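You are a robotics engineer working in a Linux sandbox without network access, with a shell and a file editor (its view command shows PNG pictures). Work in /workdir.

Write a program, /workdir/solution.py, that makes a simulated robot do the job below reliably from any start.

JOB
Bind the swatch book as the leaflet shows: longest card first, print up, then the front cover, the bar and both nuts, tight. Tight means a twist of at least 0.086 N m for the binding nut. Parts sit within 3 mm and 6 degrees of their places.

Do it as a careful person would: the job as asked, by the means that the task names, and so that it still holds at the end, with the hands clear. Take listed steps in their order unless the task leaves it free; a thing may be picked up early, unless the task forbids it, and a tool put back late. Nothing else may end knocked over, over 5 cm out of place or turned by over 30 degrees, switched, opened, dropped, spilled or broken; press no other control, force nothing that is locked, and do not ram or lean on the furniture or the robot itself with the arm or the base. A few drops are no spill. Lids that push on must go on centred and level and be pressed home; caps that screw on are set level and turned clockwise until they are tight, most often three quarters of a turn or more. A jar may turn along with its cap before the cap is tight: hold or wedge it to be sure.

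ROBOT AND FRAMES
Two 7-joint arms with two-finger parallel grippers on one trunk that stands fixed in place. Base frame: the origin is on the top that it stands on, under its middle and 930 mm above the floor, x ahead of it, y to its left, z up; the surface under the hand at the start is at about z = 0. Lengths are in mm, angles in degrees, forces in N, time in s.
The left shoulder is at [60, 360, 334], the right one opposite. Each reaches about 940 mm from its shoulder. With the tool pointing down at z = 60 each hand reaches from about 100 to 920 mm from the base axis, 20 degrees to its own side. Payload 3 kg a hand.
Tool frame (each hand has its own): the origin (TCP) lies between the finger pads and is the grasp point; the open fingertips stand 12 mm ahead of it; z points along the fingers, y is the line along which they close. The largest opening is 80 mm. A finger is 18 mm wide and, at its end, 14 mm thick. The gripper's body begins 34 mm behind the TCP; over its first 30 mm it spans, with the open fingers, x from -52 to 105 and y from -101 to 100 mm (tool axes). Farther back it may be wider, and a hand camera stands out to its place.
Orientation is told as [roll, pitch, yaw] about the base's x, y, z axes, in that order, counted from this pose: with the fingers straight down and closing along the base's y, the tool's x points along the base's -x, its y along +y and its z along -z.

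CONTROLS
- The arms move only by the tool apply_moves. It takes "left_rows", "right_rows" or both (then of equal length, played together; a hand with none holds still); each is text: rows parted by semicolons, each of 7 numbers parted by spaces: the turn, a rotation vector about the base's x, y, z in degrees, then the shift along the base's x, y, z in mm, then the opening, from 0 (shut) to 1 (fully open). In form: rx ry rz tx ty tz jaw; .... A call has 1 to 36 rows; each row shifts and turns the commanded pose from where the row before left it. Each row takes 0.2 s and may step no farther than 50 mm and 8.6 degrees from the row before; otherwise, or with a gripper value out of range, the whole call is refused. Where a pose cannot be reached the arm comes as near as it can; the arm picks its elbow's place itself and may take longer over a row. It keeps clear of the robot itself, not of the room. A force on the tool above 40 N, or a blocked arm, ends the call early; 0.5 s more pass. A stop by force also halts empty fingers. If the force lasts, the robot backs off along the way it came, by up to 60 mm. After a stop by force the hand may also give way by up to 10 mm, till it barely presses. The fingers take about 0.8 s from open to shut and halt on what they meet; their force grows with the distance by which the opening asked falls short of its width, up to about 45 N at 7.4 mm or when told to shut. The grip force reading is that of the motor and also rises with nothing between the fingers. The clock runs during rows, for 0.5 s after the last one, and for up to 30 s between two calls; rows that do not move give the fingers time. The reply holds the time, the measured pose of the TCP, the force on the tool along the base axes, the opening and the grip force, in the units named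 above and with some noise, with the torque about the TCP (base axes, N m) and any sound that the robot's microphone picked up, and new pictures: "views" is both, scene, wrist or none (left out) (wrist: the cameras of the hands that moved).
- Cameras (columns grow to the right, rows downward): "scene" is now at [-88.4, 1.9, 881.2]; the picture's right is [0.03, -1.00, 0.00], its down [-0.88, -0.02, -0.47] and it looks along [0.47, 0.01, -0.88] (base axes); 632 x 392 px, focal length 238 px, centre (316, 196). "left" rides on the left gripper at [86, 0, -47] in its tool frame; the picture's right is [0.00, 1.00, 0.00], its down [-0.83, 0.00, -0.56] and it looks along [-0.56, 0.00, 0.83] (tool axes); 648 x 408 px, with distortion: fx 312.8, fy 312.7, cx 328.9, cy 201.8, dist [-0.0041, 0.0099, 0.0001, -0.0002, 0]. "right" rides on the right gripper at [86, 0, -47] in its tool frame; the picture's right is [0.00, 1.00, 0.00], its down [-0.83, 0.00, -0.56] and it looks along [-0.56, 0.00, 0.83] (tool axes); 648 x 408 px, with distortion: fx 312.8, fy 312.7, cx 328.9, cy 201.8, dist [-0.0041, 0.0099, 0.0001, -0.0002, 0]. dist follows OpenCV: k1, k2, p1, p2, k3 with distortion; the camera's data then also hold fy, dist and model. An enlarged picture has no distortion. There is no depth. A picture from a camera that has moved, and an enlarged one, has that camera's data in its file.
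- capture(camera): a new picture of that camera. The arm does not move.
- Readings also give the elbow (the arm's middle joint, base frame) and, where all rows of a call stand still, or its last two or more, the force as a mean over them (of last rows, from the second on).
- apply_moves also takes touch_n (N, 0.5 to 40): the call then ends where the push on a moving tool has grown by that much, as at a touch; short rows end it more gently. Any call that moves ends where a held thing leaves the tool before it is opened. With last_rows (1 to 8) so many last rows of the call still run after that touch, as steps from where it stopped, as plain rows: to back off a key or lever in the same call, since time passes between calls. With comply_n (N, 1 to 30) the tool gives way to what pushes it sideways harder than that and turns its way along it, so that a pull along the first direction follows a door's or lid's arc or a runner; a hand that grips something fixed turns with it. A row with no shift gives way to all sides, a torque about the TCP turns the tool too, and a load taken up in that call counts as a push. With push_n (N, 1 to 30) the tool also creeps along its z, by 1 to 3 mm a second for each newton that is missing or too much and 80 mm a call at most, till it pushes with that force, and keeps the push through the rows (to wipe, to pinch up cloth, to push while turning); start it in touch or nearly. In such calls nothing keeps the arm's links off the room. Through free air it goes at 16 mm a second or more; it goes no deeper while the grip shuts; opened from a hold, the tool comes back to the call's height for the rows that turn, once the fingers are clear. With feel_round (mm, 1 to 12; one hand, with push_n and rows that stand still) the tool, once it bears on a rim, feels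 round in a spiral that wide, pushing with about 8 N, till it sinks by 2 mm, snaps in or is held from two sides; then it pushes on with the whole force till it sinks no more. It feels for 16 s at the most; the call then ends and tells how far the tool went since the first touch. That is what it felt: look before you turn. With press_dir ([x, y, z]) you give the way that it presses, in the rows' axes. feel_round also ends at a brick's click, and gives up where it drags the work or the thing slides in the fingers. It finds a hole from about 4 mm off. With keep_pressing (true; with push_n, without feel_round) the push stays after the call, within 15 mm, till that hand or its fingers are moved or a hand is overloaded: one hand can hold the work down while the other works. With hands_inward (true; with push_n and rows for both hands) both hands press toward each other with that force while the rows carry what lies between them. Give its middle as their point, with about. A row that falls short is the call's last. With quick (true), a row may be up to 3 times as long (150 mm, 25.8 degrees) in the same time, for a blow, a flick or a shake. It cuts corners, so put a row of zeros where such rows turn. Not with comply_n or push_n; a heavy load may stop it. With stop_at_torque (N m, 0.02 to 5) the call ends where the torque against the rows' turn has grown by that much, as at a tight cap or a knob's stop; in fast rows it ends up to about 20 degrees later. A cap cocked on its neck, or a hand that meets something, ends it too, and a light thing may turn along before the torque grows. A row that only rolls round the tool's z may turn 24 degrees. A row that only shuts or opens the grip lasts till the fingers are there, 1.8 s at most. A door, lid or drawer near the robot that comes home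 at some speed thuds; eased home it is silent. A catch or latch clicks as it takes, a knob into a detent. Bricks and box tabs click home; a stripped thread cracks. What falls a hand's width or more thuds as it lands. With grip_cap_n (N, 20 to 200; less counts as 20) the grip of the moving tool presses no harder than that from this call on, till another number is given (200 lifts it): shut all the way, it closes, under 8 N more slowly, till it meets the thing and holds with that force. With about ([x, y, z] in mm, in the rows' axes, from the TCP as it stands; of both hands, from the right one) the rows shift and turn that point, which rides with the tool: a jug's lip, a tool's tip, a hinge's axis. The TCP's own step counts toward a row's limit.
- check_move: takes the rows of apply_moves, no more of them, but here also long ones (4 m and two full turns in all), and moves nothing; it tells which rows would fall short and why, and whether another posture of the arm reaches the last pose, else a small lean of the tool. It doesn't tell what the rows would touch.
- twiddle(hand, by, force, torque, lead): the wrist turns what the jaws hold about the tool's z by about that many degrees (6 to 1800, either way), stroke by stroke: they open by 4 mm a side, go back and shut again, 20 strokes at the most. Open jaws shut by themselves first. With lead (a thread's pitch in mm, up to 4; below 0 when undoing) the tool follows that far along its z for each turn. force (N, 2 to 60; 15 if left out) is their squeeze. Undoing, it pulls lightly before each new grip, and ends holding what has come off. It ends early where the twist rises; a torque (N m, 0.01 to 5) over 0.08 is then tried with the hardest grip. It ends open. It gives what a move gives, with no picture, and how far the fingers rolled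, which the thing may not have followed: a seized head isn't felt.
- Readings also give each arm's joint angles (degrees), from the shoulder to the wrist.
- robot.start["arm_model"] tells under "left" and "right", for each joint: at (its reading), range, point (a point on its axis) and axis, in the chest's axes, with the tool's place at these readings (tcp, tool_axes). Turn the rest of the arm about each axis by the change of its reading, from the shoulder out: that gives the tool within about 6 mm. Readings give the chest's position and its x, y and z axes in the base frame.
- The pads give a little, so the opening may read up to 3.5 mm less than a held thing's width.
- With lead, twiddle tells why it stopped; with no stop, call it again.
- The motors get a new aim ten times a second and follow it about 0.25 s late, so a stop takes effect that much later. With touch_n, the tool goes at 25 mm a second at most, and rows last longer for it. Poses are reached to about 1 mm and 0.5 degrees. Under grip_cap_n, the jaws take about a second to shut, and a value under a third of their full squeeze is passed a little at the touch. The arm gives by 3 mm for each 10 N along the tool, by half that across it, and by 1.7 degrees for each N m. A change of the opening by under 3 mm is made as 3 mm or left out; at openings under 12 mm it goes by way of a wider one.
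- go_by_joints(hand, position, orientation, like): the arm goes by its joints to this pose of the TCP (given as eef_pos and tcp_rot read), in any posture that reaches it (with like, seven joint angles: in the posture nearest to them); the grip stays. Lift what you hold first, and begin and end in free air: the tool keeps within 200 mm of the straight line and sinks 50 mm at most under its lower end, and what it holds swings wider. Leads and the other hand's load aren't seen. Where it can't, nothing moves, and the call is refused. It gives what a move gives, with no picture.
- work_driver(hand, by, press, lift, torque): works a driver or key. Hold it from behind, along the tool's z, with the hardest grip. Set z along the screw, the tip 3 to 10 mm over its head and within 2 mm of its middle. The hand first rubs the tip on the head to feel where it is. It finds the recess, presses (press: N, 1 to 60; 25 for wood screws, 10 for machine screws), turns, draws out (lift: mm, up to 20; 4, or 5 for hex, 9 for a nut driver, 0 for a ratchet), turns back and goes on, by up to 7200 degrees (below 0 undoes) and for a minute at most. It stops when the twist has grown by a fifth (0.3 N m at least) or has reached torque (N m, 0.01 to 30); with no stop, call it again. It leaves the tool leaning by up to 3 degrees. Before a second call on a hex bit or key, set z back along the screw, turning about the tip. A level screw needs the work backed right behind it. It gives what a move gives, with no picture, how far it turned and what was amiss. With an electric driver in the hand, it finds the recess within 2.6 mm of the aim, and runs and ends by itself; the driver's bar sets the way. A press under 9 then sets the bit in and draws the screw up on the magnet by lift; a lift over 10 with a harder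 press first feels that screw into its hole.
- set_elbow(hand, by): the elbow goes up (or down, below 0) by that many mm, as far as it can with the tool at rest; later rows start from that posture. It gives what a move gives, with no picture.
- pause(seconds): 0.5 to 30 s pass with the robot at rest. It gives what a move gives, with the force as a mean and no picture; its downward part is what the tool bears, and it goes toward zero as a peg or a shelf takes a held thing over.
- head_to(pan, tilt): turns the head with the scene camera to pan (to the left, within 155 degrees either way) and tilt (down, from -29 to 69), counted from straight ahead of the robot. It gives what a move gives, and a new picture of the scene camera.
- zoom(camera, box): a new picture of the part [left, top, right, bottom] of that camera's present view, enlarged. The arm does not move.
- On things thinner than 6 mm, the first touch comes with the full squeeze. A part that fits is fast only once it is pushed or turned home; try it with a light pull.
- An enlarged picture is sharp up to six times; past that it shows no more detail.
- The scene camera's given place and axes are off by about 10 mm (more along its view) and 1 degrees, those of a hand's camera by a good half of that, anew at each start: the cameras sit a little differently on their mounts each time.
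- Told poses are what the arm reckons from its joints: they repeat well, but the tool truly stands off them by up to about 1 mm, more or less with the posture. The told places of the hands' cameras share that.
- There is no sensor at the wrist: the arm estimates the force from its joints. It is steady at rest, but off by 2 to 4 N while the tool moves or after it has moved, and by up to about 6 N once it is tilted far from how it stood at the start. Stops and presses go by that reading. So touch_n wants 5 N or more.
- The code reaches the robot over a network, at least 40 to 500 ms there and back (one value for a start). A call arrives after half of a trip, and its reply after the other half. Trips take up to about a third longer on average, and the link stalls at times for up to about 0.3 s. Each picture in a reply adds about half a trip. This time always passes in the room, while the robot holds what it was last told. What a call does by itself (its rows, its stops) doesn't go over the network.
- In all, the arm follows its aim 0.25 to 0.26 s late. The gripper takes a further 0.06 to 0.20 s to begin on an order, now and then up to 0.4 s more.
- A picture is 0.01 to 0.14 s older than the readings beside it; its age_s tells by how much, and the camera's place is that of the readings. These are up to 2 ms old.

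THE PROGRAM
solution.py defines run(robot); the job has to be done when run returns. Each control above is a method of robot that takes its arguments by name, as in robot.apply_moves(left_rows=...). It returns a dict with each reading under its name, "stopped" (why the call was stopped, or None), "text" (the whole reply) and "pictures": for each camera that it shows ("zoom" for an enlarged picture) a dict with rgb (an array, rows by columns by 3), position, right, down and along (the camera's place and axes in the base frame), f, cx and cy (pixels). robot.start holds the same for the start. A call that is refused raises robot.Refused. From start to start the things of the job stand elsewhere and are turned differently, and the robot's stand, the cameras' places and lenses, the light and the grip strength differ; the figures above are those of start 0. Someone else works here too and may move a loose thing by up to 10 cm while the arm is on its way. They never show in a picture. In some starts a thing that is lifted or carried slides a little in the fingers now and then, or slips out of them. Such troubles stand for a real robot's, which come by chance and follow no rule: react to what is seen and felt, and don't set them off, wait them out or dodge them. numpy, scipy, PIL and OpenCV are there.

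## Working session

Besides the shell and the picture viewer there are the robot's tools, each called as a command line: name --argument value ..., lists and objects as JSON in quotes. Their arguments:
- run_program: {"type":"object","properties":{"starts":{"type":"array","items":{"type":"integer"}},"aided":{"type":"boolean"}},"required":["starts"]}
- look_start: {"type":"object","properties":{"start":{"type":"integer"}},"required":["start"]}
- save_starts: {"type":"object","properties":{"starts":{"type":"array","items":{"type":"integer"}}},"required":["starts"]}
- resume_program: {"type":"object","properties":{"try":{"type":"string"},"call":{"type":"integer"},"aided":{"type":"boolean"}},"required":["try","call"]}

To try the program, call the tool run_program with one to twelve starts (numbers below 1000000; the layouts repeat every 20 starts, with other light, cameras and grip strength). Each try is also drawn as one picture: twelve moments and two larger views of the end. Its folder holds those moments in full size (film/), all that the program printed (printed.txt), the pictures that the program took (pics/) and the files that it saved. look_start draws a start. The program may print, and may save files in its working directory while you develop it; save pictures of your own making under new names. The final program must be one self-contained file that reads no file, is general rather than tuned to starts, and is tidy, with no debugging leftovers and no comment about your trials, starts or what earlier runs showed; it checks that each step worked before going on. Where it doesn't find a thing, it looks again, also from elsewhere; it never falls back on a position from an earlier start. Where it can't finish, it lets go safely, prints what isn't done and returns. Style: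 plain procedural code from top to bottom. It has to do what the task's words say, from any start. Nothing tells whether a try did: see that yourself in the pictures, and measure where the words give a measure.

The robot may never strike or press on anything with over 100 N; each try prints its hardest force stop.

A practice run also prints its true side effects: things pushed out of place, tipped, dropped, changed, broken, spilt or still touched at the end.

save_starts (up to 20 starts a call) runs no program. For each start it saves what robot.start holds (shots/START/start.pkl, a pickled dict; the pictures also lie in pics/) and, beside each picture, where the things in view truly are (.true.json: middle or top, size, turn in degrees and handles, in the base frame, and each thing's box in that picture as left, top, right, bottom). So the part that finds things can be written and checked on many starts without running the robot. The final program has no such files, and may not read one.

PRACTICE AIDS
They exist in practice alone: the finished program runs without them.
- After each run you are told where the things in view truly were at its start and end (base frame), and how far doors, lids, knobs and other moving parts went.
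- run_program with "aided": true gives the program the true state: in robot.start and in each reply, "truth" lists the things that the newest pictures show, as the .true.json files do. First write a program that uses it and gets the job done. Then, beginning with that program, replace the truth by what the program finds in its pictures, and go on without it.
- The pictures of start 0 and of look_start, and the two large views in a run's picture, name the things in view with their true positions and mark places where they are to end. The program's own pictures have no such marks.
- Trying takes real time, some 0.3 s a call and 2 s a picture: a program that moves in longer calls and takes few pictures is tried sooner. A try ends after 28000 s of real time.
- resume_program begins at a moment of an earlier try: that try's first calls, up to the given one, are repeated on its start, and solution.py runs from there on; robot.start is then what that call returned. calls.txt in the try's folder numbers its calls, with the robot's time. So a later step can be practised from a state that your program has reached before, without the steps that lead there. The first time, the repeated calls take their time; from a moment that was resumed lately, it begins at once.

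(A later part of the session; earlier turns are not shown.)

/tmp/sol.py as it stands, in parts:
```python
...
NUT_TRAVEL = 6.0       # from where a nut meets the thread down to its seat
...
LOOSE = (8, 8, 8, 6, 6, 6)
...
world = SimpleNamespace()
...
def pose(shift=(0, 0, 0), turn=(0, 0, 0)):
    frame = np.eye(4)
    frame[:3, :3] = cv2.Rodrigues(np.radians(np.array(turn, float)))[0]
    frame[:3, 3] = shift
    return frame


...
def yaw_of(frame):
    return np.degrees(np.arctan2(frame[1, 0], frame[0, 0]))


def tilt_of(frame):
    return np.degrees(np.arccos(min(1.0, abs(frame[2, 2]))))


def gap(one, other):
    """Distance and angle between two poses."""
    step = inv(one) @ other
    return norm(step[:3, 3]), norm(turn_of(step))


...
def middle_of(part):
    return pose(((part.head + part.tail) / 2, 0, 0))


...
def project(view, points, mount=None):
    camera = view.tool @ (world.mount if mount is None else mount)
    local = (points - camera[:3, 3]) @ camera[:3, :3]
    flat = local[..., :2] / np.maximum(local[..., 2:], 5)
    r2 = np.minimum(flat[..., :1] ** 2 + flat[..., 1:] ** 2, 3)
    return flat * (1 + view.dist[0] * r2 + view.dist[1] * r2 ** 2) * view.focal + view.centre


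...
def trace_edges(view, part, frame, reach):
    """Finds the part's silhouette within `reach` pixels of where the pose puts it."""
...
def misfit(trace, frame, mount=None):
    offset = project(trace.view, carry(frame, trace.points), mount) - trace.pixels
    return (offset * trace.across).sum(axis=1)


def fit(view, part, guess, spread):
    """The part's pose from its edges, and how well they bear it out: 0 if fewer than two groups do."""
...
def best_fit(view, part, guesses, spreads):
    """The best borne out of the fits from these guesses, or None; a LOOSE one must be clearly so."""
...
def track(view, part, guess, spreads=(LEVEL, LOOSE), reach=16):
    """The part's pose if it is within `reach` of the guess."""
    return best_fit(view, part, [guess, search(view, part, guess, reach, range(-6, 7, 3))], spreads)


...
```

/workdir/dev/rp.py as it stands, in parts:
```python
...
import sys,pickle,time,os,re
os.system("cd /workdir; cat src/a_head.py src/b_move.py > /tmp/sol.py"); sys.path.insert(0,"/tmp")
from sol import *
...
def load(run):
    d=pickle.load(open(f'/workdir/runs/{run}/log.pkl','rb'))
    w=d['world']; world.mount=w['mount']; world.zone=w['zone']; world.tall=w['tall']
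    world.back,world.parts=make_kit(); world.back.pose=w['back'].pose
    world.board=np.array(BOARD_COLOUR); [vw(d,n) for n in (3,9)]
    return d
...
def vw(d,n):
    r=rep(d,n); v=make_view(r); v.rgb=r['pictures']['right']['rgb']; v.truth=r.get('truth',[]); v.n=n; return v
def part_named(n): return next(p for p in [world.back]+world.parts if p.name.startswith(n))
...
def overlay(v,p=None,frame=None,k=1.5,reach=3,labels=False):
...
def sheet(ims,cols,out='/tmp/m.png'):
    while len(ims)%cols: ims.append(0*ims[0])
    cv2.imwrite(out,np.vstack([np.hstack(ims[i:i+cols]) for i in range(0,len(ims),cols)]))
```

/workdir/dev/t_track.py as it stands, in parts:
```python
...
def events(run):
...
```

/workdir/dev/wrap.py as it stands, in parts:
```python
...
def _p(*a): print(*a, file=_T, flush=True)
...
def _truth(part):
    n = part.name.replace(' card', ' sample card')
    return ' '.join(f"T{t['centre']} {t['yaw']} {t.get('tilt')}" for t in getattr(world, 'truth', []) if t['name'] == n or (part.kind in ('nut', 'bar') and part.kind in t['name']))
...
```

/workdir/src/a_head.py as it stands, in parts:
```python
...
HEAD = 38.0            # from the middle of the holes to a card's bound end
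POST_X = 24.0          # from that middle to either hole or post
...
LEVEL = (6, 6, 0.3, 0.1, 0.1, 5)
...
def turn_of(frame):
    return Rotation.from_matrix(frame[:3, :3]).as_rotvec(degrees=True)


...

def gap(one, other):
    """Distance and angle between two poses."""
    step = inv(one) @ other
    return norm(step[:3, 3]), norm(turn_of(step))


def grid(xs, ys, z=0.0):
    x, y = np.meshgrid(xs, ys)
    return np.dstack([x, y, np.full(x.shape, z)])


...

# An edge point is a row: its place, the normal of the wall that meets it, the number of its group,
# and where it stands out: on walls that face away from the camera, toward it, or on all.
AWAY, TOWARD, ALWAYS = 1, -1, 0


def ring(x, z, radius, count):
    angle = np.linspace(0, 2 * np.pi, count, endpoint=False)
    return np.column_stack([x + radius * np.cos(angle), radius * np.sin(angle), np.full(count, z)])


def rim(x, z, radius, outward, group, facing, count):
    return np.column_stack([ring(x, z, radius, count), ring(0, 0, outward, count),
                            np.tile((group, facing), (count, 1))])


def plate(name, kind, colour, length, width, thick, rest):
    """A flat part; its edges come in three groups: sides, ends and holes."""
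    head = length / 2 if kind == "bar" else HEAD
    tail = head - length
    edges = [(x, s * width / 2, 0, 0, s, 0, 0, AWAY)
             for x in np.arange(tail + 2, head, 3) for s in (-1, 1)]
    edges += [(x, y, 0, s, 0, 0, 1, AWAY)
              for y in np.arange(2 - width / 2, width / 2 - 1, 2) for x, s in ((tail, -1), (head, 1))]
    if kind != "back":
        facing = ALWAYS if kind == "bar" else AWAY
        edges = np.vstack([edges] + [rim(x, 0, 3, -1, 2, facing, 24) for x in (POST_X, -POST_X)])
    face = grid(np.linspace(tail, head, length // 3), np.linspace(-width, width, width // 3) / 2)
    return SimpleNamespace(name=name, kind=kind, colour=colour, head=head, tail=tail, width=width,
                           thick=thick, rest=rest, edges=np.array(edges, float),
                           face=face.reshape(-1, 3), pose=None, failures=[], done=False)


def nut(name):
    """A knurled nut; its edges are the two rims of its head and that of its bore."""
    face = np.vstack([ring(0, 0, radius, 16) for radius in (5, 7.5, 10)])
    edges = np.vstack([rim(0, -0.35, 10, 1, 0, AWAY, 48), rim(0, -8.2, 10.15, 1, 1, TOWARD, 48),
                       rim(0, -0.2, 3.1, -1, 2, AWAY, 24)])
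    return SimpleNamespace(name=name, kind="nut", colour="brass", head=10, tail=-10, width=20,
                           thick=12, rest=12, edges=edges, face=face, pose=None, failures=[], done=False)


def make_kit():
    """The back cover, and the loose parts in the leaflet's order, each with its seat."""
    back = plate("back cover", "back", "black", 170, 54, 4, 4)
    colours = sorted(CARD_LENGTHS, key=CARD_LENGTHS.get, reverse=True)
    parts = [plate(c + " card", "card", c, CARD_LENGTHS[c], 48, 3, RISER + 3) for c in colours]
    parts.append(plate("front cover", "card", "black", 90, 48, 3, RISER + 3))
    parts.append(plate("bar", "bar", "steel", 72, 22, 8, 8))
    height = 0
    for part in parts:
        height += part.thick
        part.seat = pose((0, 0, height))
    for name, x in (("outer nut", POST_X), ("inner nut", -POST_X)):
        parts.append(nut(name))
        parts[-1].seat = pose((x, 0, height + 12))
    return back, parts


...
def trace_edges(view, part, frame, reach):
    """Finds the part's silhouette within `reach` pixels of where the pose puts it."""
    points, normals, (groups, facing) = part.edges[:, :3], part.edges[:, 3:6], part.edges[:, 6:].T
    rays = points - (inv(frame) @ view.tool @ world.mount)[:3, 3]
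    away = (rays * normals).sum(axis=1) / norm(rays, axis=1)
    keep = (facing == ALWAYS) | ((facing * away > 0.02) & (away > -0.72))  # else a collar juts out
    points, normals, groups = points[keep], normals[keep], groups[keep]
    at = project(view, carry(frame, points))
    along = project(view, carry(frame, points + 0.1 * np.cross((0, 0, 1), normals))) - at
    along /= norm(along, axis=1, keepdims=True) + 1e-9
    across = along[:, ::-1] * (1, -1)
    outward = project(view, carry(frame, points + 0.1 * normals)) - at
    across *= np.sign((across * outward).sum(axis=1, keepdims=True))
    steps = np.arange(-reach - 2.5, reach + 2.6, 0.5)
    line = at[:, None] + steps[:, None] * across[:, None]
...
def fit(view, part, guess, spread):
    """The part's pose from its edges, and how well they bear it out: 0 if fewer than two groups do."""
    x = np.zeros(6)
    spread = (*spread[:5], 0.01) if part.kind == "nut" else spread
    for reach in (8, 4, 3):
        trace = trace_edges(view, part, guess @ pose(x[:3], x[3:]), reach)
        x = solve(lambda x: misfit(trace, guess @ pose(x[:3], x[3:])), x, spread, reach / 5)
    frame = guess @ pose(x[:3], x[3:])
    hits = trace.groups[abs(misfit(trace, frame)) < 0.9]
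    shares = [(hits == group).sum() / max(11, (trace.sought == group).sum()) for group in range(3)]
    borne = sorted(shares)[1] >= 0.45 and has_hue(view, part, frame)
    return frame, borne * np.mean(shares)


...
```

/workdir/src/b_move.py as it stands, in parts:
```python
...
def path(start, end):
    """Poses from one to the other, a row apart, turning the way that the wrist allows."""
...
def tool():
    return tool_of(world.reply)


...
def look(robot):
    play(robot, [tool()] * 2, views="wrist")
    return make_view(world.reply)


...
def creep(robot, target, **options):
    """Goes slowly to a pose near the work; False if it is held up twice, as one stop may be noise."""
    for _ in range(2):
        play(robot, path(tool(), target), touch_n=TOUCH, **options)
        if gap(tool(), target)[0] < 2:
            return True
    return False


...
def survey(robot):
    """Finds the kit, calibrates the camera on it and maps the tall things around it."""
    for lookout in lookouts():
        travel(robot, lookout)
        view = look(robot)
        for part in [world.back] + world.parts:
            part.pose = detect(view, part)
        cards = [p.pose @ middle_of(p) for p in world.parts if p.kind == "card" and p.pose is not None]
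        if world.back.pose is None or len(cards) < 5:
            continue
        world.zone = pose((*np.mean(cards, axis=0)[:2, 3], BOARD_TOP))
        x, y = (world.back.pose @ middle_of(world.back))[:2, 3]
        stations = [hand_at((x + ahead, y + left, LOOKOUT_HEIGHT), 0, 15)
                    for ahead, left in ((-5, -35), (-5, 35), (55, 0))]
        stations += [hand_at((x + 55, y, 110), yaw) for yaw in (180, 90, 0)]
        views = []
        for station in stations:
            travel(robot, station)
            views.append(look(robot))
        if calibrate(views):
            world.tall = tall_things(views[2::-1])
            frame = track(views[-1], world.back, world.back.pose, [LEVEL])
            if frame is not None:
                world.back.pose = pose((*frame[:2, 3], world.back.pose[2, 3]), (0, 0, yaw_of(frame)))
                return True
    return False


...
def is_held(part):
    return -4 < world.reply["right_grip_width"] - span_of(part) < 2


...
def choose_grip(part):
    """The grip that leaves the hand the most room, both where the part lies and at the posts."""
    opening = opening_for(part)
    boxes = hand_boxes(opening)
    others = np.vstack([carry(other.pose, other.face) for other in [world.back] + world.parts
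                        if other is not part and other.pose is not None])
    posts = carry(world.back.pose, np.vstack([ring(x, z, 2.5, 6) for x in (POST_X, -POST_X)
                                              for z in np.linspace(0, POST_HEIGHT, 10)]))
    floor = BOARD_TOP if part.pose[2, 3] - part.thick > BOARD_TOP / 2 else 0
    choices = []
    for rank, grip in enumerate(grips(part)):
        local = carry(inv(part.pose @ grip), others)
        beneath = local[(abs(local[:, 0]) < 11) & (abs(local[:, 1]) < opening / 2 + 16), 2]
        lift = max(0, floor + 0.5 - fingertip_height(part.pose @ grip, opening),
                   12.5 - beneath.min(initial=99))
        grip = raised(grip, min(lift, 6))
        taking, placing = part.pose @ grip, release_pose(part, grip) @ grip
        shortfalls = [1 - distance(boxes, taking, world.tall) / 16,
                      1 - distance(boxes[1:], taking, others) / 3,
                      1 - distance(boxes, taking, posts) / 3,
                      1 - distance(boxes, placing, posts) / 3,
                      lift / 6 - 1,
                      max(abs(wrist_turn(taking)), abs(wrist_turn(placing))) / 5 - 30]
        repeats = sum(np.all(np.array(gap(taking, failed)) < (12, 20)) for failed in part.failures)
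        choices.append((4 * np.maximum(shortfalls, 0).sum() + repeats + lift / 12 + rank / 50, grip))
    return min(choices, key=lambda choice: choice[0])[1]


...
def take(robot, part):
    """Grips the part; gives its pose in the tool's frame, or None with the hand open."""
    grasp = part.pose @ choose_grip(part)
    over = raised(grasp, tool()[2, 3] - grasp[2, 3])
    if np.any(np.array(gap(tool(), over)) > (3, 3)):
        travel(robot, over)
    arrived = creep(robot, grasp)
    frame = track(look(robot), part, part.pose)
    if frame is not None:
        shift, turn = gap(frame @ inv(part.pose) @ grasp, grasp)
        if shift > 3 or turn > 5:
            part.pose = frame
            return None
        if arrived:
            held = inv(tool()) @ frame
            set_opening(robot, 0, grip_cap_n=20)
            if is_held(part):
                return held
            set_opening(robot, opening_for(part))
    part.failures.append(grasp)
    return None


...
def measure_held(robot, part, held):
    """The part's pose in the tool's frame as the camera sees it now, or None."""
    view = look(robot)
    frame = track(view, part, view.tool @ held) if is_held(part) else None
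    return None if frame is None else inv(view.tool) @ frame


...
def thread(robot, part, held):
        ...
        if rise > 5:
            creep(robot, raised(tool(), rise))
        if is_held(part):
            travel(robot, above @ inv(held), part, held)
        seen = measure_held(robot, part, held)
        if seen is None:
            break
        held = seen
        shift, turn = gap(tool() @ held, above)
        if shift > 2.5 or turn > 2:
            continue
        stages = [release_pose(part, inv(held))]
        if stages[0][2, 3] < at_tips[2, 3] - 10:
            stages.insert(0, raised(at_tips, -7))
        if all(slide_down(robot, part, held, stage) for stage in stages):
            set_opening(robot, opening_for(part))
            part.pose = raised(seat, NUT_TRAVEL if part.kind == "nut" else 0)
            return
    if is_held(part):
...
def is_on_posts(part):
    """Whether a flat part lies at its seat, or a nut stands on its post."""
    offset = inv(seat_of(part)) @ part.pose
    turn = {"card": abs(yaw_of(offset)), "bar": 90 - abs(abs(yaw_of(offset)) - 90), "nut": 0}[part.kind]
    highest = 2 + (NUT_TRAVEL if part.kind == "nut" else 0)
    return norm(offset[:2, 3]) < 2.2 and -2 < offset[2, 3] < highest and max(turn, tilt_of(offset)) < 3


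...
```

View /tmp/m.png

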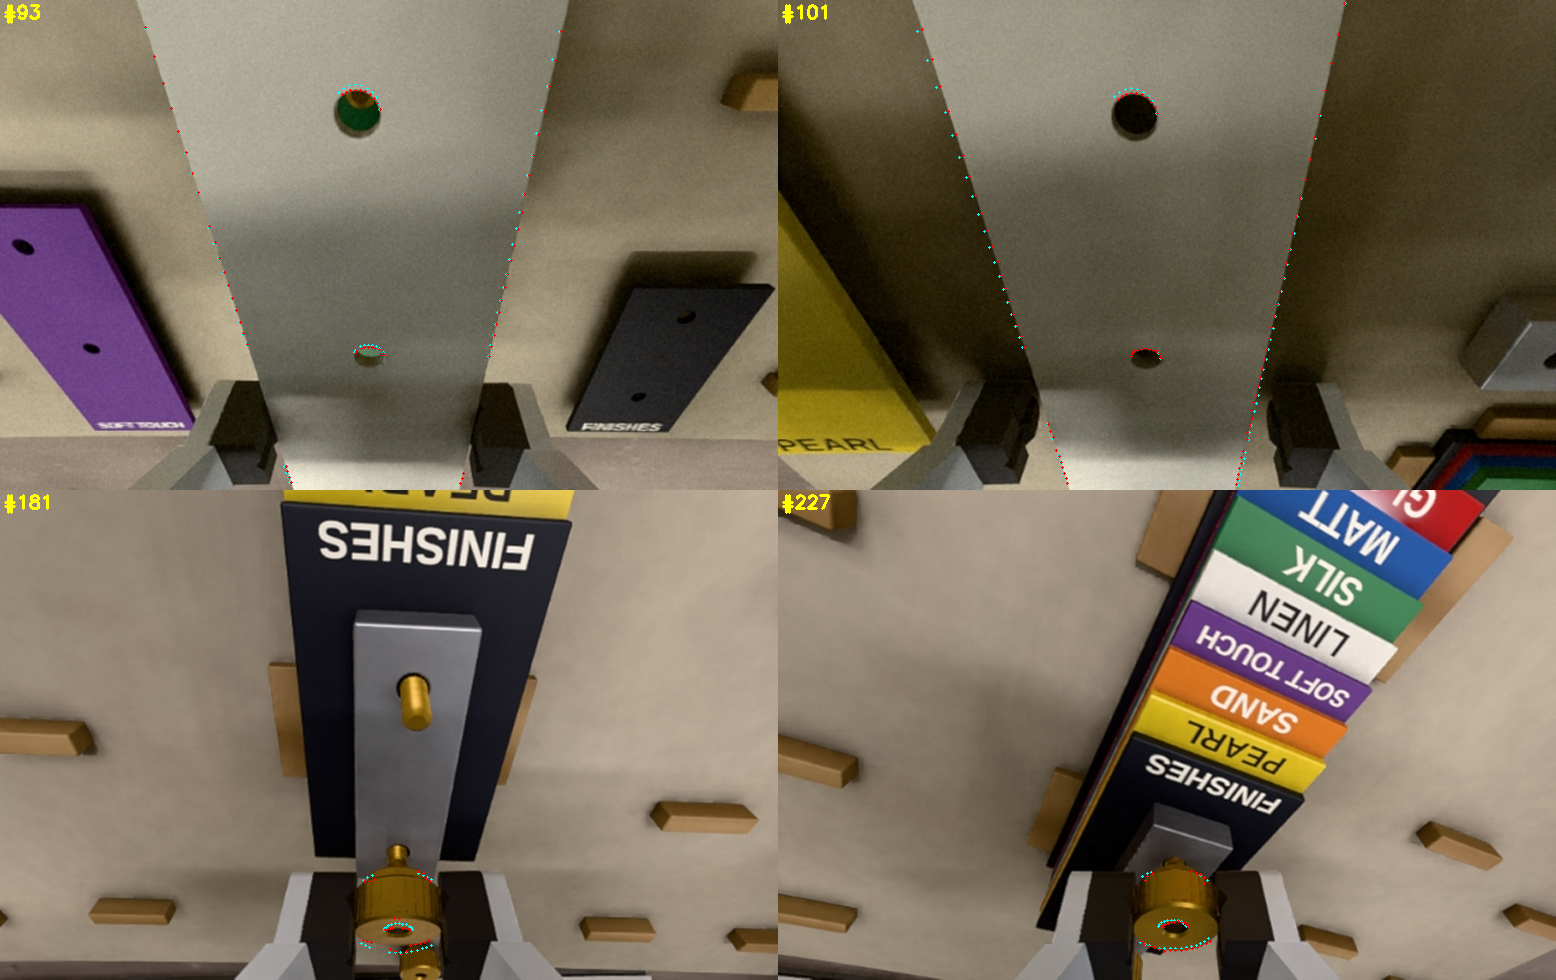

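```bash
cd /workdir && export OMP_NUM_THREADS=1; grep -h 'tighten\|twiddle' runs/015_start4[124]/trace.txt | cut -c1-250 | head -30; python3 - <<'E'
p='src/b_move.py'; s=open(p).read()
s=s.replace('''    view = look(robot)
    frame = track(view, part, view.tool @ held) if is_held(part) else None
    return None if frame is None else inv(view.tool) @ frame
''','''    view = look(robot)
    if not is_held(part):
        return None
    frame = track(view, part, view.tool @ held)
    if frame is None:
        slides = [pose((x, 0, z), (0, swing, 0)) for x in range(-10, 11, 2)
                  for z in (-4, 0, 4) for swing in (-16, -8, 0, 8, 16)]
        frame = best_fit(view, part, [view.tool @ slide @ held for slide in slides], [LOOSE])
    return None if frame is None else inv(view.tool) @ frame
''')
s=s.replace('''    turn = {"card": abs(yaw_of(offset)), "bar": 90 - abs(abs(yaw_of(offset)) - 90), "nut": 0}[part.kind]
    highest = 2 + (NUT_TRAVEL if part.kind == "nut" else 0)
    return norm(offset[:2, 3]) < 2.2 and -2 < offset[2, 3] < highest and max(turn, tilt_of(offset)) < 3
''','''    aside, height, turn = norm(offset[:2, 3]), offset[2, 3], abs(yaw_of(offset))
    if part.kind == "nut":
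        return aside < 4 and -2 < height < NUT_TRAVEL + 2 and tilt_of(offset) < 6
    if part.kind == "bar":
        turn = min(turn, 180 - turn)
    return aside < 2.2 and abs(height) < 2 and max(turn, tilt_of(offset)) < 3
''')
open(p,'w').write(s)
E
cat > dev/endlook.py <<'E'
_withdraw = withdraw
def withdraw(robot):
    _withdraw(robot)
    for _ in range(2):
        look(robot); _p('END', _truth(world.parts[-1])); robot.pause(seconds=10)
E
cat > /tmp/t.py <<'E'
import sys; sys.path.insert(0,'dev')
from t_track import *
# in-hand fits from badly wrong guesses
rng=np.random.default_rng(1)
for run in ('015_start41','015_start43','015_start44'):
    d=load(run); R={}
    for n,name,old,held in events(run):
        if not held or old is None or (n%2 and 'card' in name): continue
        p=part_named(name); v=vw(d,n)
        T=pose(old[:3]); T[:3,:3]=Rotation.from_euler('xyz',old[3:],degrees=True).as_matrix(); T=T@inv(middle_of(p))
        H=inv(v.tool)@T
        h=pose((rng.uniform(-7,7),0,rng.uniform(-4,4)),(0,rng.uniform(-10,10),0))@H
        sol.look=lambda r: v; world.reply=d['log'][n-1][2]
        t=time.time(); o=sol.measure_held(None,p,h)
        g=(np.nan,np.nan) if o is None else gap(o,H)
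        if not (g[0]<1 and (g[1]<2 or p.kind=='nut')): print(run,n,name,'err',np.array(g),'guess off',np.array(gap(h,H)),'%.1fs'%(time.time()-t))
        R.setdefault(p.kind,[]).append(g[0]<1)
    print(run,{k:(sum(v),len(v)) for k,v in R.items()})
E
python3 /tmp/t.py
```

```text
#181 335.1 twiddle  {'by': 1800, 'force': 40, 'torque': 0.16, 'lead': 0.8} [396.4, -45.3, 63.1] [-0.9, 0.0, -100.2] F [1.6, 0.7, -0.8] w 31.1  ['fingers rolled: 1000.0']
#185 405.2 twiddle  {'by': 1800, 'force': 40, 'torque': 0.16, 'lead': 0.8} [396.5, -45.4, 60.7] [-0.3, -0.3, -100.6] F [0.1, 0.5, -0.1] w 30.8  ['fingers rolled: 1000.0']
#189 441.9 twiddle  {'by': 1800, 'force': 40, 'torque': 0.16, 'lead': 0.8} [395.9, -44.7, 61.1] [0.1, 0.3, -5.2] F [-0.6, -0.5, -0.1] w 30.8 the twist at the wrist rose to the torque asked for ['fingers rolled: 240.0']
    tighten =========== outer nut True [396.2 -44.7  57.1] [-0.  -0.   0.1] T[505.0, -17.0, 17.0] -90.0 0 T[396.0, -45.0, 53.0] -167.0 0 (0.7s)
#210 534.0 twiddle  {'by': 1800, 'force': 40, 'torque': 0.16, 'lead': 0.8} [348.2, -44.8, 61.8] [0.4, 0.7, -100.3] F [0.5, -0.1, 0.0] w 30.7  ['fingers rolled: 1000.0']
#214 605.0 twiddle  {'by': 1800, 'force': 40, 'torque': 0.16, 'lead': 0.8} [347.6, -45.6, 60.9] [0.2, 0.0, -100.4] F [0.1, -1.3, 0.7] w 31.1  ['fingers rolled: 1000.0']
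#218 638.3 twiddle  {'by': 1800, 'force': 40, 'torque': 0.16, 'lead': 0.8} [348.5, -45.0, 60.4] [-0.3, -0.1, 61.1] F [0.3, 0.5, -1.0] w 30.8 the twist at the wrist rose to the torque asked for ['fingers rolled: 155.0']
    tighten =========== inner nut True [348.2 -45.   58.1] [-0.   0.   0.1] T[348.0, -45.0, 53.0] -103.0 0 T[396.0, -45.0, 53.0] -109.0 0 (1.2s)
#224 658.9 twiddle  {'by': 1800, 'force': 40, 'torque': 0.16, 'lead': 0.8} [396.6, -44.5, 61.0] [0.0, -0.1, -6.8] F [0.2, -1.0, -0.6] w 29.8 the twist at the wrist rose to the torque asked for ['fingers rolled: 2.0']
    tighten =========== outer nut True [396.2 -44.4  57.8] [0.  0.  0.1] T[348.0, -45.0, 53.0] -102.0 0 T[396.0, -45.0, 53.0] -112.0 0 (0.2s)
#230 677.9 twiddle  {'by': 1800, 'force': 40, 'torque': 0.16, 'lead': 0.8} [348.1, -44.8, 60.5] [0.0, -0.3, -5.3] F [0.2, -0.6, 0.4] w 29.8 the twist at the wrist rose to the torque asked for ['fingers rolled: 2.0']
    tighten =========== inner nut True [348.2 -44.6  57.8] [0.  0.  0.1] T[348.0, -45.0, 53.0] -109.0 0 T[396.0, -44.0, 53.0] -112.0 0 (0.2s)
#182 356.7 twiddle  {'by': 1800, 'force': 40, 'torque': 0.16, 'lead': 0.8} [396.2, 4.7, 64.2] [0.5, 0.7, -90.7] F [0.4, -0.4, 1.3] w 31.2  ['fingers rolled: 990.0']
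#186 426.4 twiddle  {'by': 1800, 'force': 40, 'torque': 0.16, 'lead': 0.8} [396.0, 5.8, 61.8] [-0.5, 0.1, -90.8] F [1.0, -0.5, -0.1] w 31.2  ['fingers rolled: 990.0']
#190 459.8 twiddle  {'by': 1800, 'force': 40, 'torque': 0.16, 'lead': 0.8} [396.0, 5.7, 62.4] [-0.2, -0.3, 51.1] F [0.5, -0.6, 2.0] w 31.2 the twist at the wrist rose to the torque asked for ['fingers rolled: 171.0']
    tighten =========== outer nut True [395.3   5.1  58.7] [-0.   0.   0.2] T[525.0, 33.0, 17.0] -70.0 0 T[396.0, 5.0, 53.0] -95.0 0 (0.7s)
#210 553.9 twiddle  {'by': 1800, 'force': 40, 'torque': 0.16, 'lead': 0.8} [348.1, 4.1, 64.1] [-0.6, 0.0, -90.5] F [1.7, 0.0, 0.7] w 29.8  ['fingers rolled: 990.0']
#214 623.5 twiddle  {'by': 1800, 'force': 40, 'torque': 0.16, 'lead': 0.8} [347.8, 4.5, 61.2] [-0.7, 0.3, -90.3] F [0.3, -0.1, 1.1] w 29.8  ['fingers rolled: 990.0']
#218 657.0 twiddle  {'by': 1800, 'force': 40, 'torque': 0.16, 'lead': 0.8} [347.6, 5.3, 61.7] [-0.2, -0.4, 42.7] F [-0.2, -1.4, 1.4] w 29.8 the twist at the wrist rose to the torque asked for ['fingers rolled: 178.0']
    tighten =========== inner nut True [347.3   5.4  59.1] [0.  0.  0.2] T[348.0, 5.0, 53.0] -92.0 0 T[396.0, 5.0, 53.0] -95.0 0 (0.9s)
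#224 677.7 twiddle  {'by': 1800, 'force': 40, 'torque': 0.16, 'lead': 0.8} [395.5, 5.8, 61.4] [0.0, 0.0, -11.0] F [-0.4, 0.3, 1.7] w 31.0 the twist at the wrist rose to the torque asked for ['fingers rolled: 2.0']
    tighten =========== outer nut True [395.4   5.7  59.1] [-0.   0.   0.2] T[348.0, 5.0, 53.0] -92.0 0 T[396.0, 5.0, 53.0] -111.0 0 (0.2s)
#230 698.7 twiddle  {'by': 1800, 'force': 40, 'torque': 0.16, 'lead': 0.8} [347.6, 4.9, 61.0] [-0.2, 0.0, -13.5] F [-0.5, 0.4, 0.3] w 30.7 the twist at the wrist rose to the torque asked for ['fingers rolled: 14.0']
    tighten =========== inner nut True [347.4   4.9  59. ] [0.  0.  0.2] T[348.0, 5.0, 53.0] -89.0 0 T[396.0, 5.0, 53.0] -111.0 0 (0.2s)
#188 366.9 twiddle  {'by': 1800, 'force': 40, 'torque': 0.16, 'lead': 0.8} [395.4, 55.8, 62.1] [0.0, 0.3, -90.4] F [-0.6, -0.6, -0.1] w 30.8  ['fingers rolled: 990.0']
#192 437.2 twiddle  {'by': 1800, 'force': 40, 'torque': 0.16, 'lead': 0.8} [396.3, 54.9, 61.4] [-0.2, 0.4, -90.6] F [-0.2, 0.3, -0.7] w 29.8  ['fingers rolled: 990.0']
#196 470.6 twiddle  {'by': 1800, 'force': 40, 'torque': 0.16, 'lead': 0.8} [396.2, 55.1, 60.9] [-0.2, -0.1, 52.7] F [-1.2, -0.8, 0.6] w 29.8 the twist at the wrist rose to the torque asked for ['fingers rolled: 171.0']
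    tighten =========== outer nut True [396.2  55.1  58.1] [-0.   0.   0.2] T[523.0, 75.0, 17.0] 78.0 0 T[396.0, 55.0, 53.0] -112.0 0 (0.8s)
#239 606.0 twiddle  {'by': 1800, 'force': 40, 'torque': 0.16, 'lead': 0.8} [347.9, 54.7, 63.4] [0.3, 0.4, -80.8] F [-1.0, 0.0, -0.7] w 29.8  ['fingers rolled: 980.0']
#243 675.4 twiddle  {'by': 1800, 'force': 40, 'torque': 0.16, 'lead': 0.8} [348.6, 54.6, 61.2] [-0.5, -0.3, -80.2] F [-0.2, 1.1, -0.6] w 30.8  ['fingers rolled: 980.0']
015_start41 56 green card err [1.55 0.56] guess off [6.83 0.76] 0.0s
015_start41 72 white card err [1.78 1.81] guess off [2.7  1.94] 0.0s
015_start41 74 white card err [3.26 5.12] guess off [4.79 5.01] 0.0s
015_start41 100 orange card err [1.29 0.74] guess off [3.14 9.61] 0.0s
015_start41 102 orange card err [1.52 0.54] guess off [6.73 0.82] 0.0s
015_start41 124 yellow card err [0.38 2.33] guess off [8.78 8.35] 1.1s
015_start41 128 yellow card err [8.77 3.25] guess off [6.43 7.05] 0.0s
015_start41 143 front cover err [1.15 0.74] guess off [5.07 3.67] 0.0s
015_start41 156 bar err [15.58 43.18] guess off [4.75 7.1 ] 0.9s
015_start41 158 bar err [16.83  6.84] guess off [5.83 0.56] 0.9s
015_start41 160 bar err [ 0.46 15.52] guess off [4.8  2.91] 0.9s
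015_start41 {'card': (np.int64(11), 18), 'bar': (np.int64(1), 3), 'nut': (np.int64(4), 4)}
015_start43 54 green card err [2.82 1.27] guess off [5.43 3.21] 0.0s
015_start43 56 green card err [1.46 4.97] guess off [5.09 5.77] 0.0s
015_start43 58 green card err [4.34 7.36] guess off [6.87 6.51] 0.0s
015_start43 {'card': (np.int64(1), 4)}
015_start44 163 bar err [14.18 37.06] guess off [7.66 5.82] 0.9s
015_start44 166 bar err [15.73 36.71] guess off [4.71 8.35] 0.9s
015_start44 181 outer nut err [11.89  9.92] guess off [2.49 7.35] 0.0s
015_start44 223 inner nut err [1.94 0.41] guess off [2.33 4.1 ] 0.0s
015_start44 {'card': (np.int64(14), 14), 'bar': (np.int64(1), 3), 'nut': (np.int64(2), 4)}
```

```bash
cd /workdir && export OMP_NUM_THREADS=1; cat > /tmp/t.py <<'E'
import sys; sys.path.insert(0,'dev')
from t_track import *
ims=[]
for run,ns in (('015_start41',(156,160,128,74)),('015_start43',(58,)),('015_start44',(163,))):
    d=load(run)
    for n,name,old,held in events(run):
        if n not in ns: continue
        p=part_named(name); v=vw(d,n)
        T=pose(old[:3]); T[:3,:3]=Rotation.from_euler('xyz',old[3:],degrees=True).as_matrix(); T=T@inv(middle_of(p))
        f,s=fit(v,p,T,LOOSE); tr=trace_edges(v,p,f,3); hits=tr.groups[abs(misfit(tr,f))<0.9]
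        print(n,name,round(s,2),[(int((hits==g).sum()),int((tr.sought==g).sum())) for g in range(3)],np.array(gap(T,f)))
        ims.append(overlay(v,p,T,1))
sheet(ims,3)
E
python3 /tmp/t.py
```

```text
74 white card 0.9 [(47, 47), (16, 23), (22, 22)] [0.04 0.07]
128 yellow card 0.78 [(44, 46), (32, 46), (11, 18)] [0.24 1.67]
156 bar 0.63 [(24, 24), (0, 0), (42, 48)] [0.33 1.91]
160 bar 0.5 [(19, 23), (0, 0), (33, 48)] [0.09 0.67]
58 green card 0.8 [(46, 46), (18, 23), (15, 24)] [0.16 0.48]
163 bar 0.6 [(23, 24), (0, 0), (41, 48)] [0.19 1.08]
```

View /tmp/m.png

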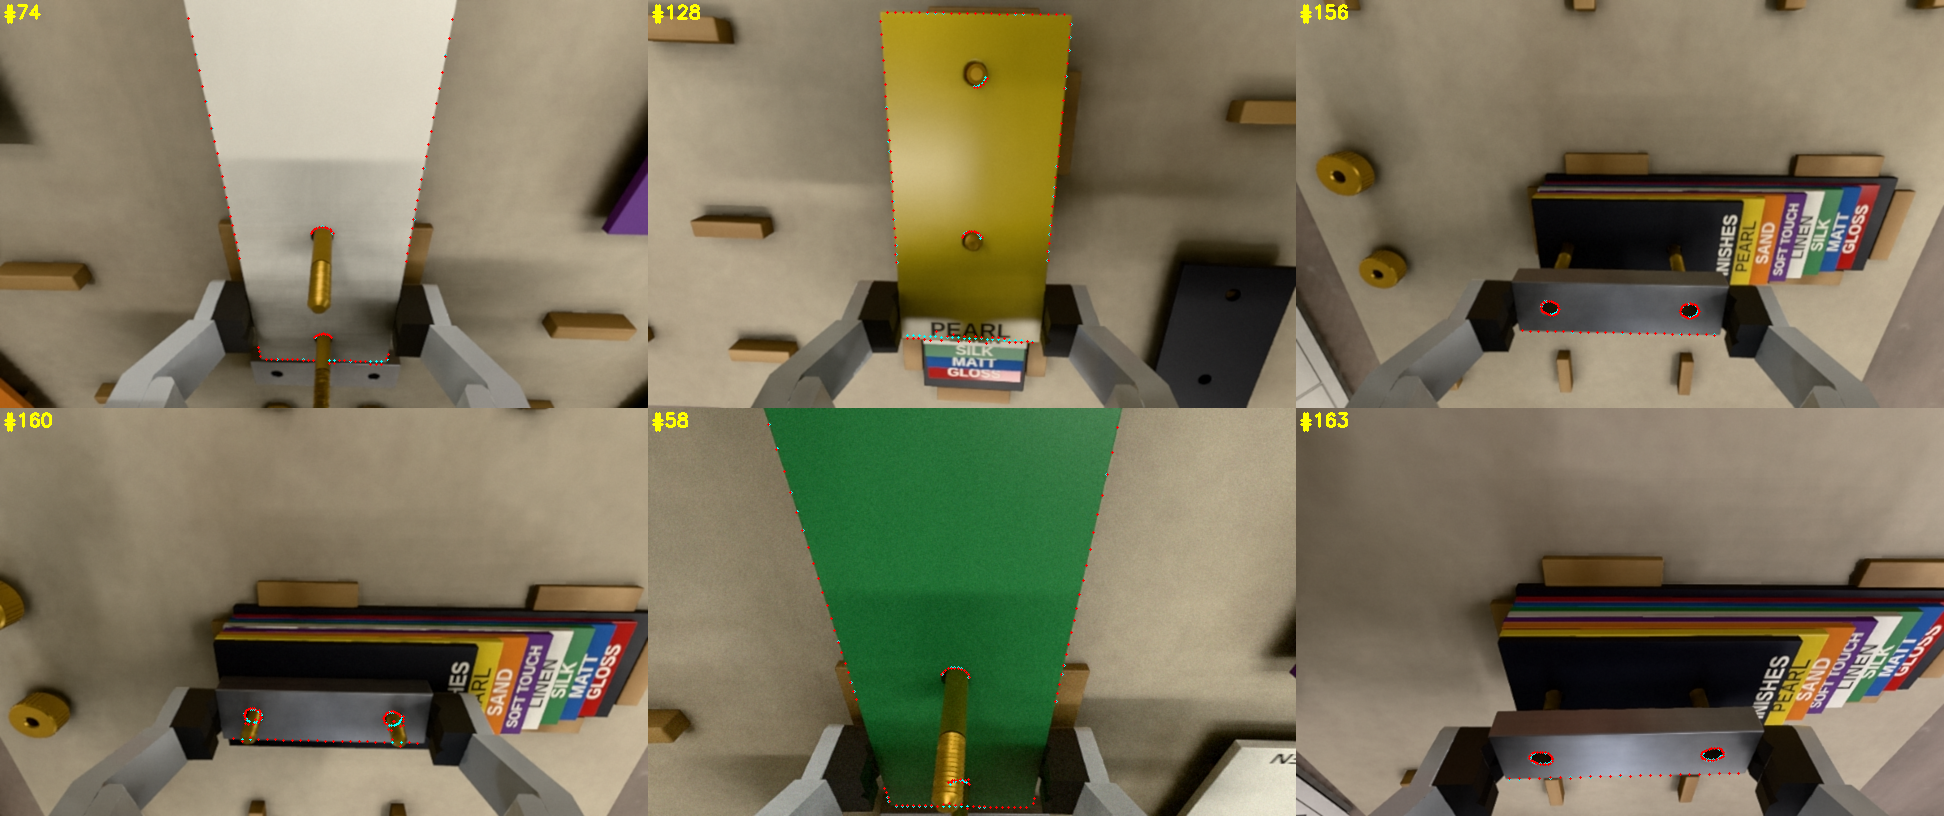

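```bash
cd /workdir && export OMP_NUM_THREADS=1; python3 - <<'E'
p='src/a_head.py'; s=open(p).read()
old=s[s.index('# An edge point is a row'):s.index('def make_kit')]
new='''# An edge point is a row: its place, the normal of the wall that meets it, the number of its group,
# and the range of cosines between that normal and the line of sight in which it stands out.
AWAY, TOWARD, ASLANT, ALWAYS = (0.02, 1), (-1, -0.02), (-0.72, -0.02), (-1, 1)


def ring(x, z, radius, count):
    angle = np.linspace(0, 2 * np.pi, count, endpoint=False)
    return np.column_stack([x + radius * np.cos(angle), radius * np.sin(angle), np.full(count, z)])


def rim(x, z, radius, outward, group, facing, count):
    return np.column_stack([ring(x, z, radius, count), ring(0, 0, outward, count),
                            np.tile((group, *facing), (count, 1))])


def plate(name, kind, colour, length, width, thick, rest):
    """A flat part; its edges come in three groups: sides, ends and holes."""
    head = length / 2 if kind == "bar" else HEAD
    tail = head - length
    levels = [(0, AWAY), (-thick, TOWARD)] if kind == "bar" else [(0, AWAY)]
    edges = [(x, s * width / 2, z, 0, s, 0, 0, *facing) for z, facing in levels
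             for x in np.arange(tail + 2, head, 3) for s in (-1, 1)]
    edges += [(x, y, 0, s, 0, 0, 1, *AWAY) for x, s in ((tail, -1), (head, 1))
              for y in np.arange(2 - width / 2, width / 2 - 1, 2)]
    if kind != "back":
        facing = ALWAYS if kind == "bar" else AWAY
        edges = np.vstack([edges] + [rim(x, 0, 3, -1, 2, facing, 24) for x in (POST_X, -POST_X)])
    face = grid(np.linspace(tail, head, length // 3), np.linspace(-width, width, width // 3) / 2)
    return SimpleNamespace(name=name, kind=kind, colour=colour, head=head, tail=tail, width=width,
                           thick=thick, rest=rest, edges=np.array(edges, float),
                           face=face.reshape(-1, 3), pose=None, failures=[], done=False)


def nut(name):
    """A knurled nut; its edges are the two rims of its head and that of its bore."""
    face = np.vstack([ring(0, 0, radius, 16) for radius in (5, 7.5, 10)])
    edges = np.vstack([rim(0, -0.35, 10, 1, 0, AWAY, 48), rim(0, -8.2, 10.15, 1, 1, ASLANT, 48),
                       rim(0, -0.2, 3.1, -1, 2, AWAY, 24)])
    return SimpleNamespace(name=name, kind="nut", colour="brass", head=10, tail=-10, width=20,
                           thick=12, rest=12, edges=edges,
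                           face=face, pose=None, failures=[], done=False)


'''
s=s.replace(old,new)
s=s.replace('''    points, normals, (groups, facing) = part.edges[:, :3], part.edges[:, 3:6], part.edges[:, 6:].T
''','''    points, normals, (groups, least, most) = part.edges[:, :3], part.edges[:, 3:6], part.edges[:, 6:].T
''')
s=s.replace('''    keep = (facing == ALWAYS) | ((facing * away > 0.02) & (away > -0.72))  # else a collar juts out
''','''    keep = (least < away) & (away < most)
''')
s=s.replace('''    return frame, borne * np.mean(shares)
''','''    return frame, borne * len(hits)
''')
s=s.replace('''"""The part's pose from its edges, and how well they bear it out: 0 if fewer than two groups do."""''','''"""The part's pose from its edges, and how many bear it out: 0 if fewer than two groups do."""''')
open(p,'w').write(s)
p='src/b_move.py'; s=open(p).read()
s=s.replace('''    frame = track(view, part, view.tool @ held)
    if frame is None:
        slides = [pose((x, 0, z), (0, swing, 0)) for x in range(-10, 11, 2)
                  for z in (-4, 0, 4) for swing in (-16, -8, 0, 8, 16)]
        frame = best_fit(view, part, [view.tool @ slide @ held for slide in slides], [LOOSE])
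    return None if frame is None else inv(view.tool) @ frame
''','''    frame = best_fit(view, part, [view.tool @ held], [LEVEL, LOOSE])
    if frame is None or not is_near(frame, view.tool @ held, 1, 1.5):
        slides = [pose((x, 0, z), (0, swing, 0)) for x in range(-10, 11, 2)
                  for z in (-4, 0, 4) for swing in (-16, -8, 0, 8, 16)]
        frame = best_fit(view, part, [view.tool @ slide @ held for slide in slides], [LOOSE])
    return None if frame is None else inv(view.tool) @ frame
''')
s=s.replace('''        repeats = sum(np.all(np.array(gap(taking, failed)) < (12, 20)) for failed in part.failures)''','''        repeats = sum(is_near(taking, failed, 12, 20) for failed in part.failures)''')
s=s.replace('''    if np.any(np.array(gap(tool(), over)) > (3, 3)):''','''    if not is_near(tool(), over, 3, 3):''')
s=s.replace('''        shift, turn = gap(frame @ inv(part.pose) @ grasp, grasp)
        if shift > 3 or turn > 5:
''','''        if not is_near(frame @ inv(part.pose) @ grasp, grasp, 3, 5):
''')
s=s.replace('''        shift, turn = gap(tool() @ held, above)
        if shift > 2.5 or turn > 2:
''','''        if not is_near(tool() @ held, above, 2.5, 2):
''')
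s=s.replace('''        if gap(tool(), target)[0] < 2:''','''        if is_near(tool(), target, 2, 180):''')
open(p,'w').write(s)
p='src/a_head.py'; s=open(p).read()
s=s.replace('''def gap(one, other):
    """Distance and angle between two poses."""
    step = inv(one) @ other
    return norm(step[:3, 3]), norm(turn_of(step))
''','''def is_near(one, other, shift, turn):
    step = inv(one) @ other
    return norm(step[:3, 3]) < shift and norm(turn_of(step)) < turn
''')
open(p,'w').write(s)
s=open('dev/rp.py').read()
s+='''def gap(one, other):
    step = inv(one) @ other
    return norm(step[:3, 3]), norm(turn_of(step))
'''
open('dev/rp.py','w').write(s)
E
grep -n 'gap(' src/*.py
cat > dev/t_held.py <<'E'
import sys; sys.path.insert(0,'dev')
from t_track import *
rng=np.random.default_rng(1)
for run in sys.argv[1:]:
    d=load(run); R={}
    for n,name,old,held in events(run):
        if not held or old is None or (n%3 and 'card' in name): continue
        p=part_named(name); v=vw(d,n)
        T=pose(old[:3]); T[:3,:3]=Rotation.from_euler('xyz',old[3:],degrees=True).as_matrix(); T=T@inv(middle_of(p))
        T2=best_fit(v,p,[T],[LEVEL,LOOSE])
        if T2 is None or gap(T,T2)[0]>0.7 or gap(T,T2)[1]>1.5: print(run,n,name,'refit differs',None if T2 is None else np.r_[(T2-T)[:3,3],turn_of(inv(T)@T2)])
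        if T2 is None: continue
        H=inv(v.tool)@T2
        for k in range(1 if p.kind=='card' else 3):
            h=pose((rng.uniform(-7,7),0,rng.uniform(-4,4)),(0,rng.uniform(-10,10),0))@H
            sol.look=lambda r: v; world.reply=d['log'][n-1][2]
            t=time.time(); o=sol.measure_held(None,p,h)
            g=(np.nan,np.nan) if o is None else (gap(o,H)[0],tilt_of(inv(o)@H))
            if not (g[0]<1 and g[1]<2.5): print(run,n,name,'err',np.array(g),'guess off',np.array(gap(h,H)),'%.1fs'%(time.time()-t))
            R.setdefault(p.kind,[]).append(g[0]<1)
    print(run,{k:(int(sum(v)),len(v)) for k,v in R.items()})
E
python3 dev/t_held.py 015_start41 015_start42 015_start43 015_start44
```

```text
015_start41 145 front cover err [5.55 9.3 ] guess off [4.97 9.4 ] 0.0s
015_start41 156 bar refit differs [ 0.01  0.61 -0.44 -0.04  0.01 -0.  ]
015_start41 158 bar refit differs [ 0.07  0.76 -0.55 -0.05  0.   -0.05]
015_start41 158 bar err [23.4  43.11] guess off [5.44 7.05] 1.0s
015_start41 160 bar err [ 1.63 14.47] guess off [5.23 3.67] 0.9s
015_start41 160 bar err [ 0.89 11.75] guess off [5.27 6.05] 0.9s
015_start41 160 bar err [12.97 41.78] guess off [4.68 7.1 ] 0.9s
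015_start41 174 outer nut err [2.56 1.15] guess off [3.89 6.1 ] 0.7s
015_start41 200 inner nut err [33.33  9.51] guess off [5.65 3.21] 0.8s
015_start41 203 inner nut err [1.15 1.5 ] guess off [5.95 6.51] 0.7s
015_start41 203 inner nut err [1.12 1.39] guess off [4.9  3.67] 0.7s
015_start41 203 inner nut err [1.29 1.72] guess off [3.68 2.07] 0.8s
015_start41 {'card': (9, 10), 'bar': (6, 9), 'nut': (7, 12)}
015_start42 143 front cover err [1.15 0.7 ] guess off [1.87 0.88] 0.0s
015_start42 156 bar refit differs [ 0.1   0.82 -0.57 -0.06 -0.01 -0.16]
015_start42 158 bar refit differs [ 0.1   1.07 -0.67 -0.08 -0.01 -0.11]
015_start42 161 bar refit differs [-0.08  1.   -0.63 -0.07 -0.    0.19]
015_start42 173 outer nut err [1.2  0.72] guess off [4.67 5.36] 0.7s
015_start42 175 outer nut err [1.31 0.86] guess off [2.36 0.43] 0.7s
015_start42 201 inner nut err [1.72 2.36] guess off [2.36 2.38] 0.0s
015_start42 201 inner nut err [ 6.17 14.32] guess off [2.07 9.67] 0.8s
015_start42 {'card': (9, 10), 'bar': (9, 9), 'nut': (8, 12)}
015_start43 {'card': (2, 2)}
015_start44 143 front cover err [1.88 2.31] guess off [4.6  9.04] 0.9s
015_start44 161 bar refit differs [-0.05  1.07 -0.47 -0.08  0.03  0.13]
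015_start44 161 bar err [ 6.68 32.78] guess off [5.77 7.12] 0.9s
015_start44 163 bar refit differs [-0.01  1.25 -0.55 -0.09  0.03  0.03]
015_start44 163 bar err [27.88 32.59] guess off [1.77 9.15] 1.0s
015_start44 163 bar err [27.08 32.77] guess off [7.26 3.43] 0.9s
015_start44 166 bar refit differs None
015_start44 181 outer nut refit differs None
015_start44 223 inner nut refit differs [ 0.91  0.47 -0.23 -0.    0.    0.  ]
015_start44 227 inner nut err [1.37 0.68] guess off [5.65 8.14] 0.8s
015_start44 {'card': (9, 10), 'bar': (3, 6), 'nut': (8, 9)}
```

```bash
cd /workdir && export OMP_NUM_THREADS=1; cat > /tmp/t.py <<'E'
import sys; sys.path.insert(0,'dev')
from t_track import *
ims=[]
for run,ns in (('015_start42',(156,161)),('015_start44',(163,166)),('015_start41',(150,152))):
    d=load(run)
    for n,name,old,held in events(run):
        if n not in ns or old is None: continue
        p=part_named(name); v=vw(d,n)
        T=pose(old[:3]); T[:3,:3]=Rotation.from_euler('xyz',old[3:],degrees=True).as_matrix(); T=T@inv(middle_of(p))
        im=overlay(v,p,T,3,4); c=(project(v,T[:3,3])*3).astype(int)
        im=cv2.getRectSubPix(im,(900,330),tuple(map(float,c))); cv2.putText(im,f'#{n}',(3,18),0,.6,(0,255,255),2)
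        ims.append(im)
sheet(ims,2)
E
python3 /tmp/t.py
```

```text
(no output)
```

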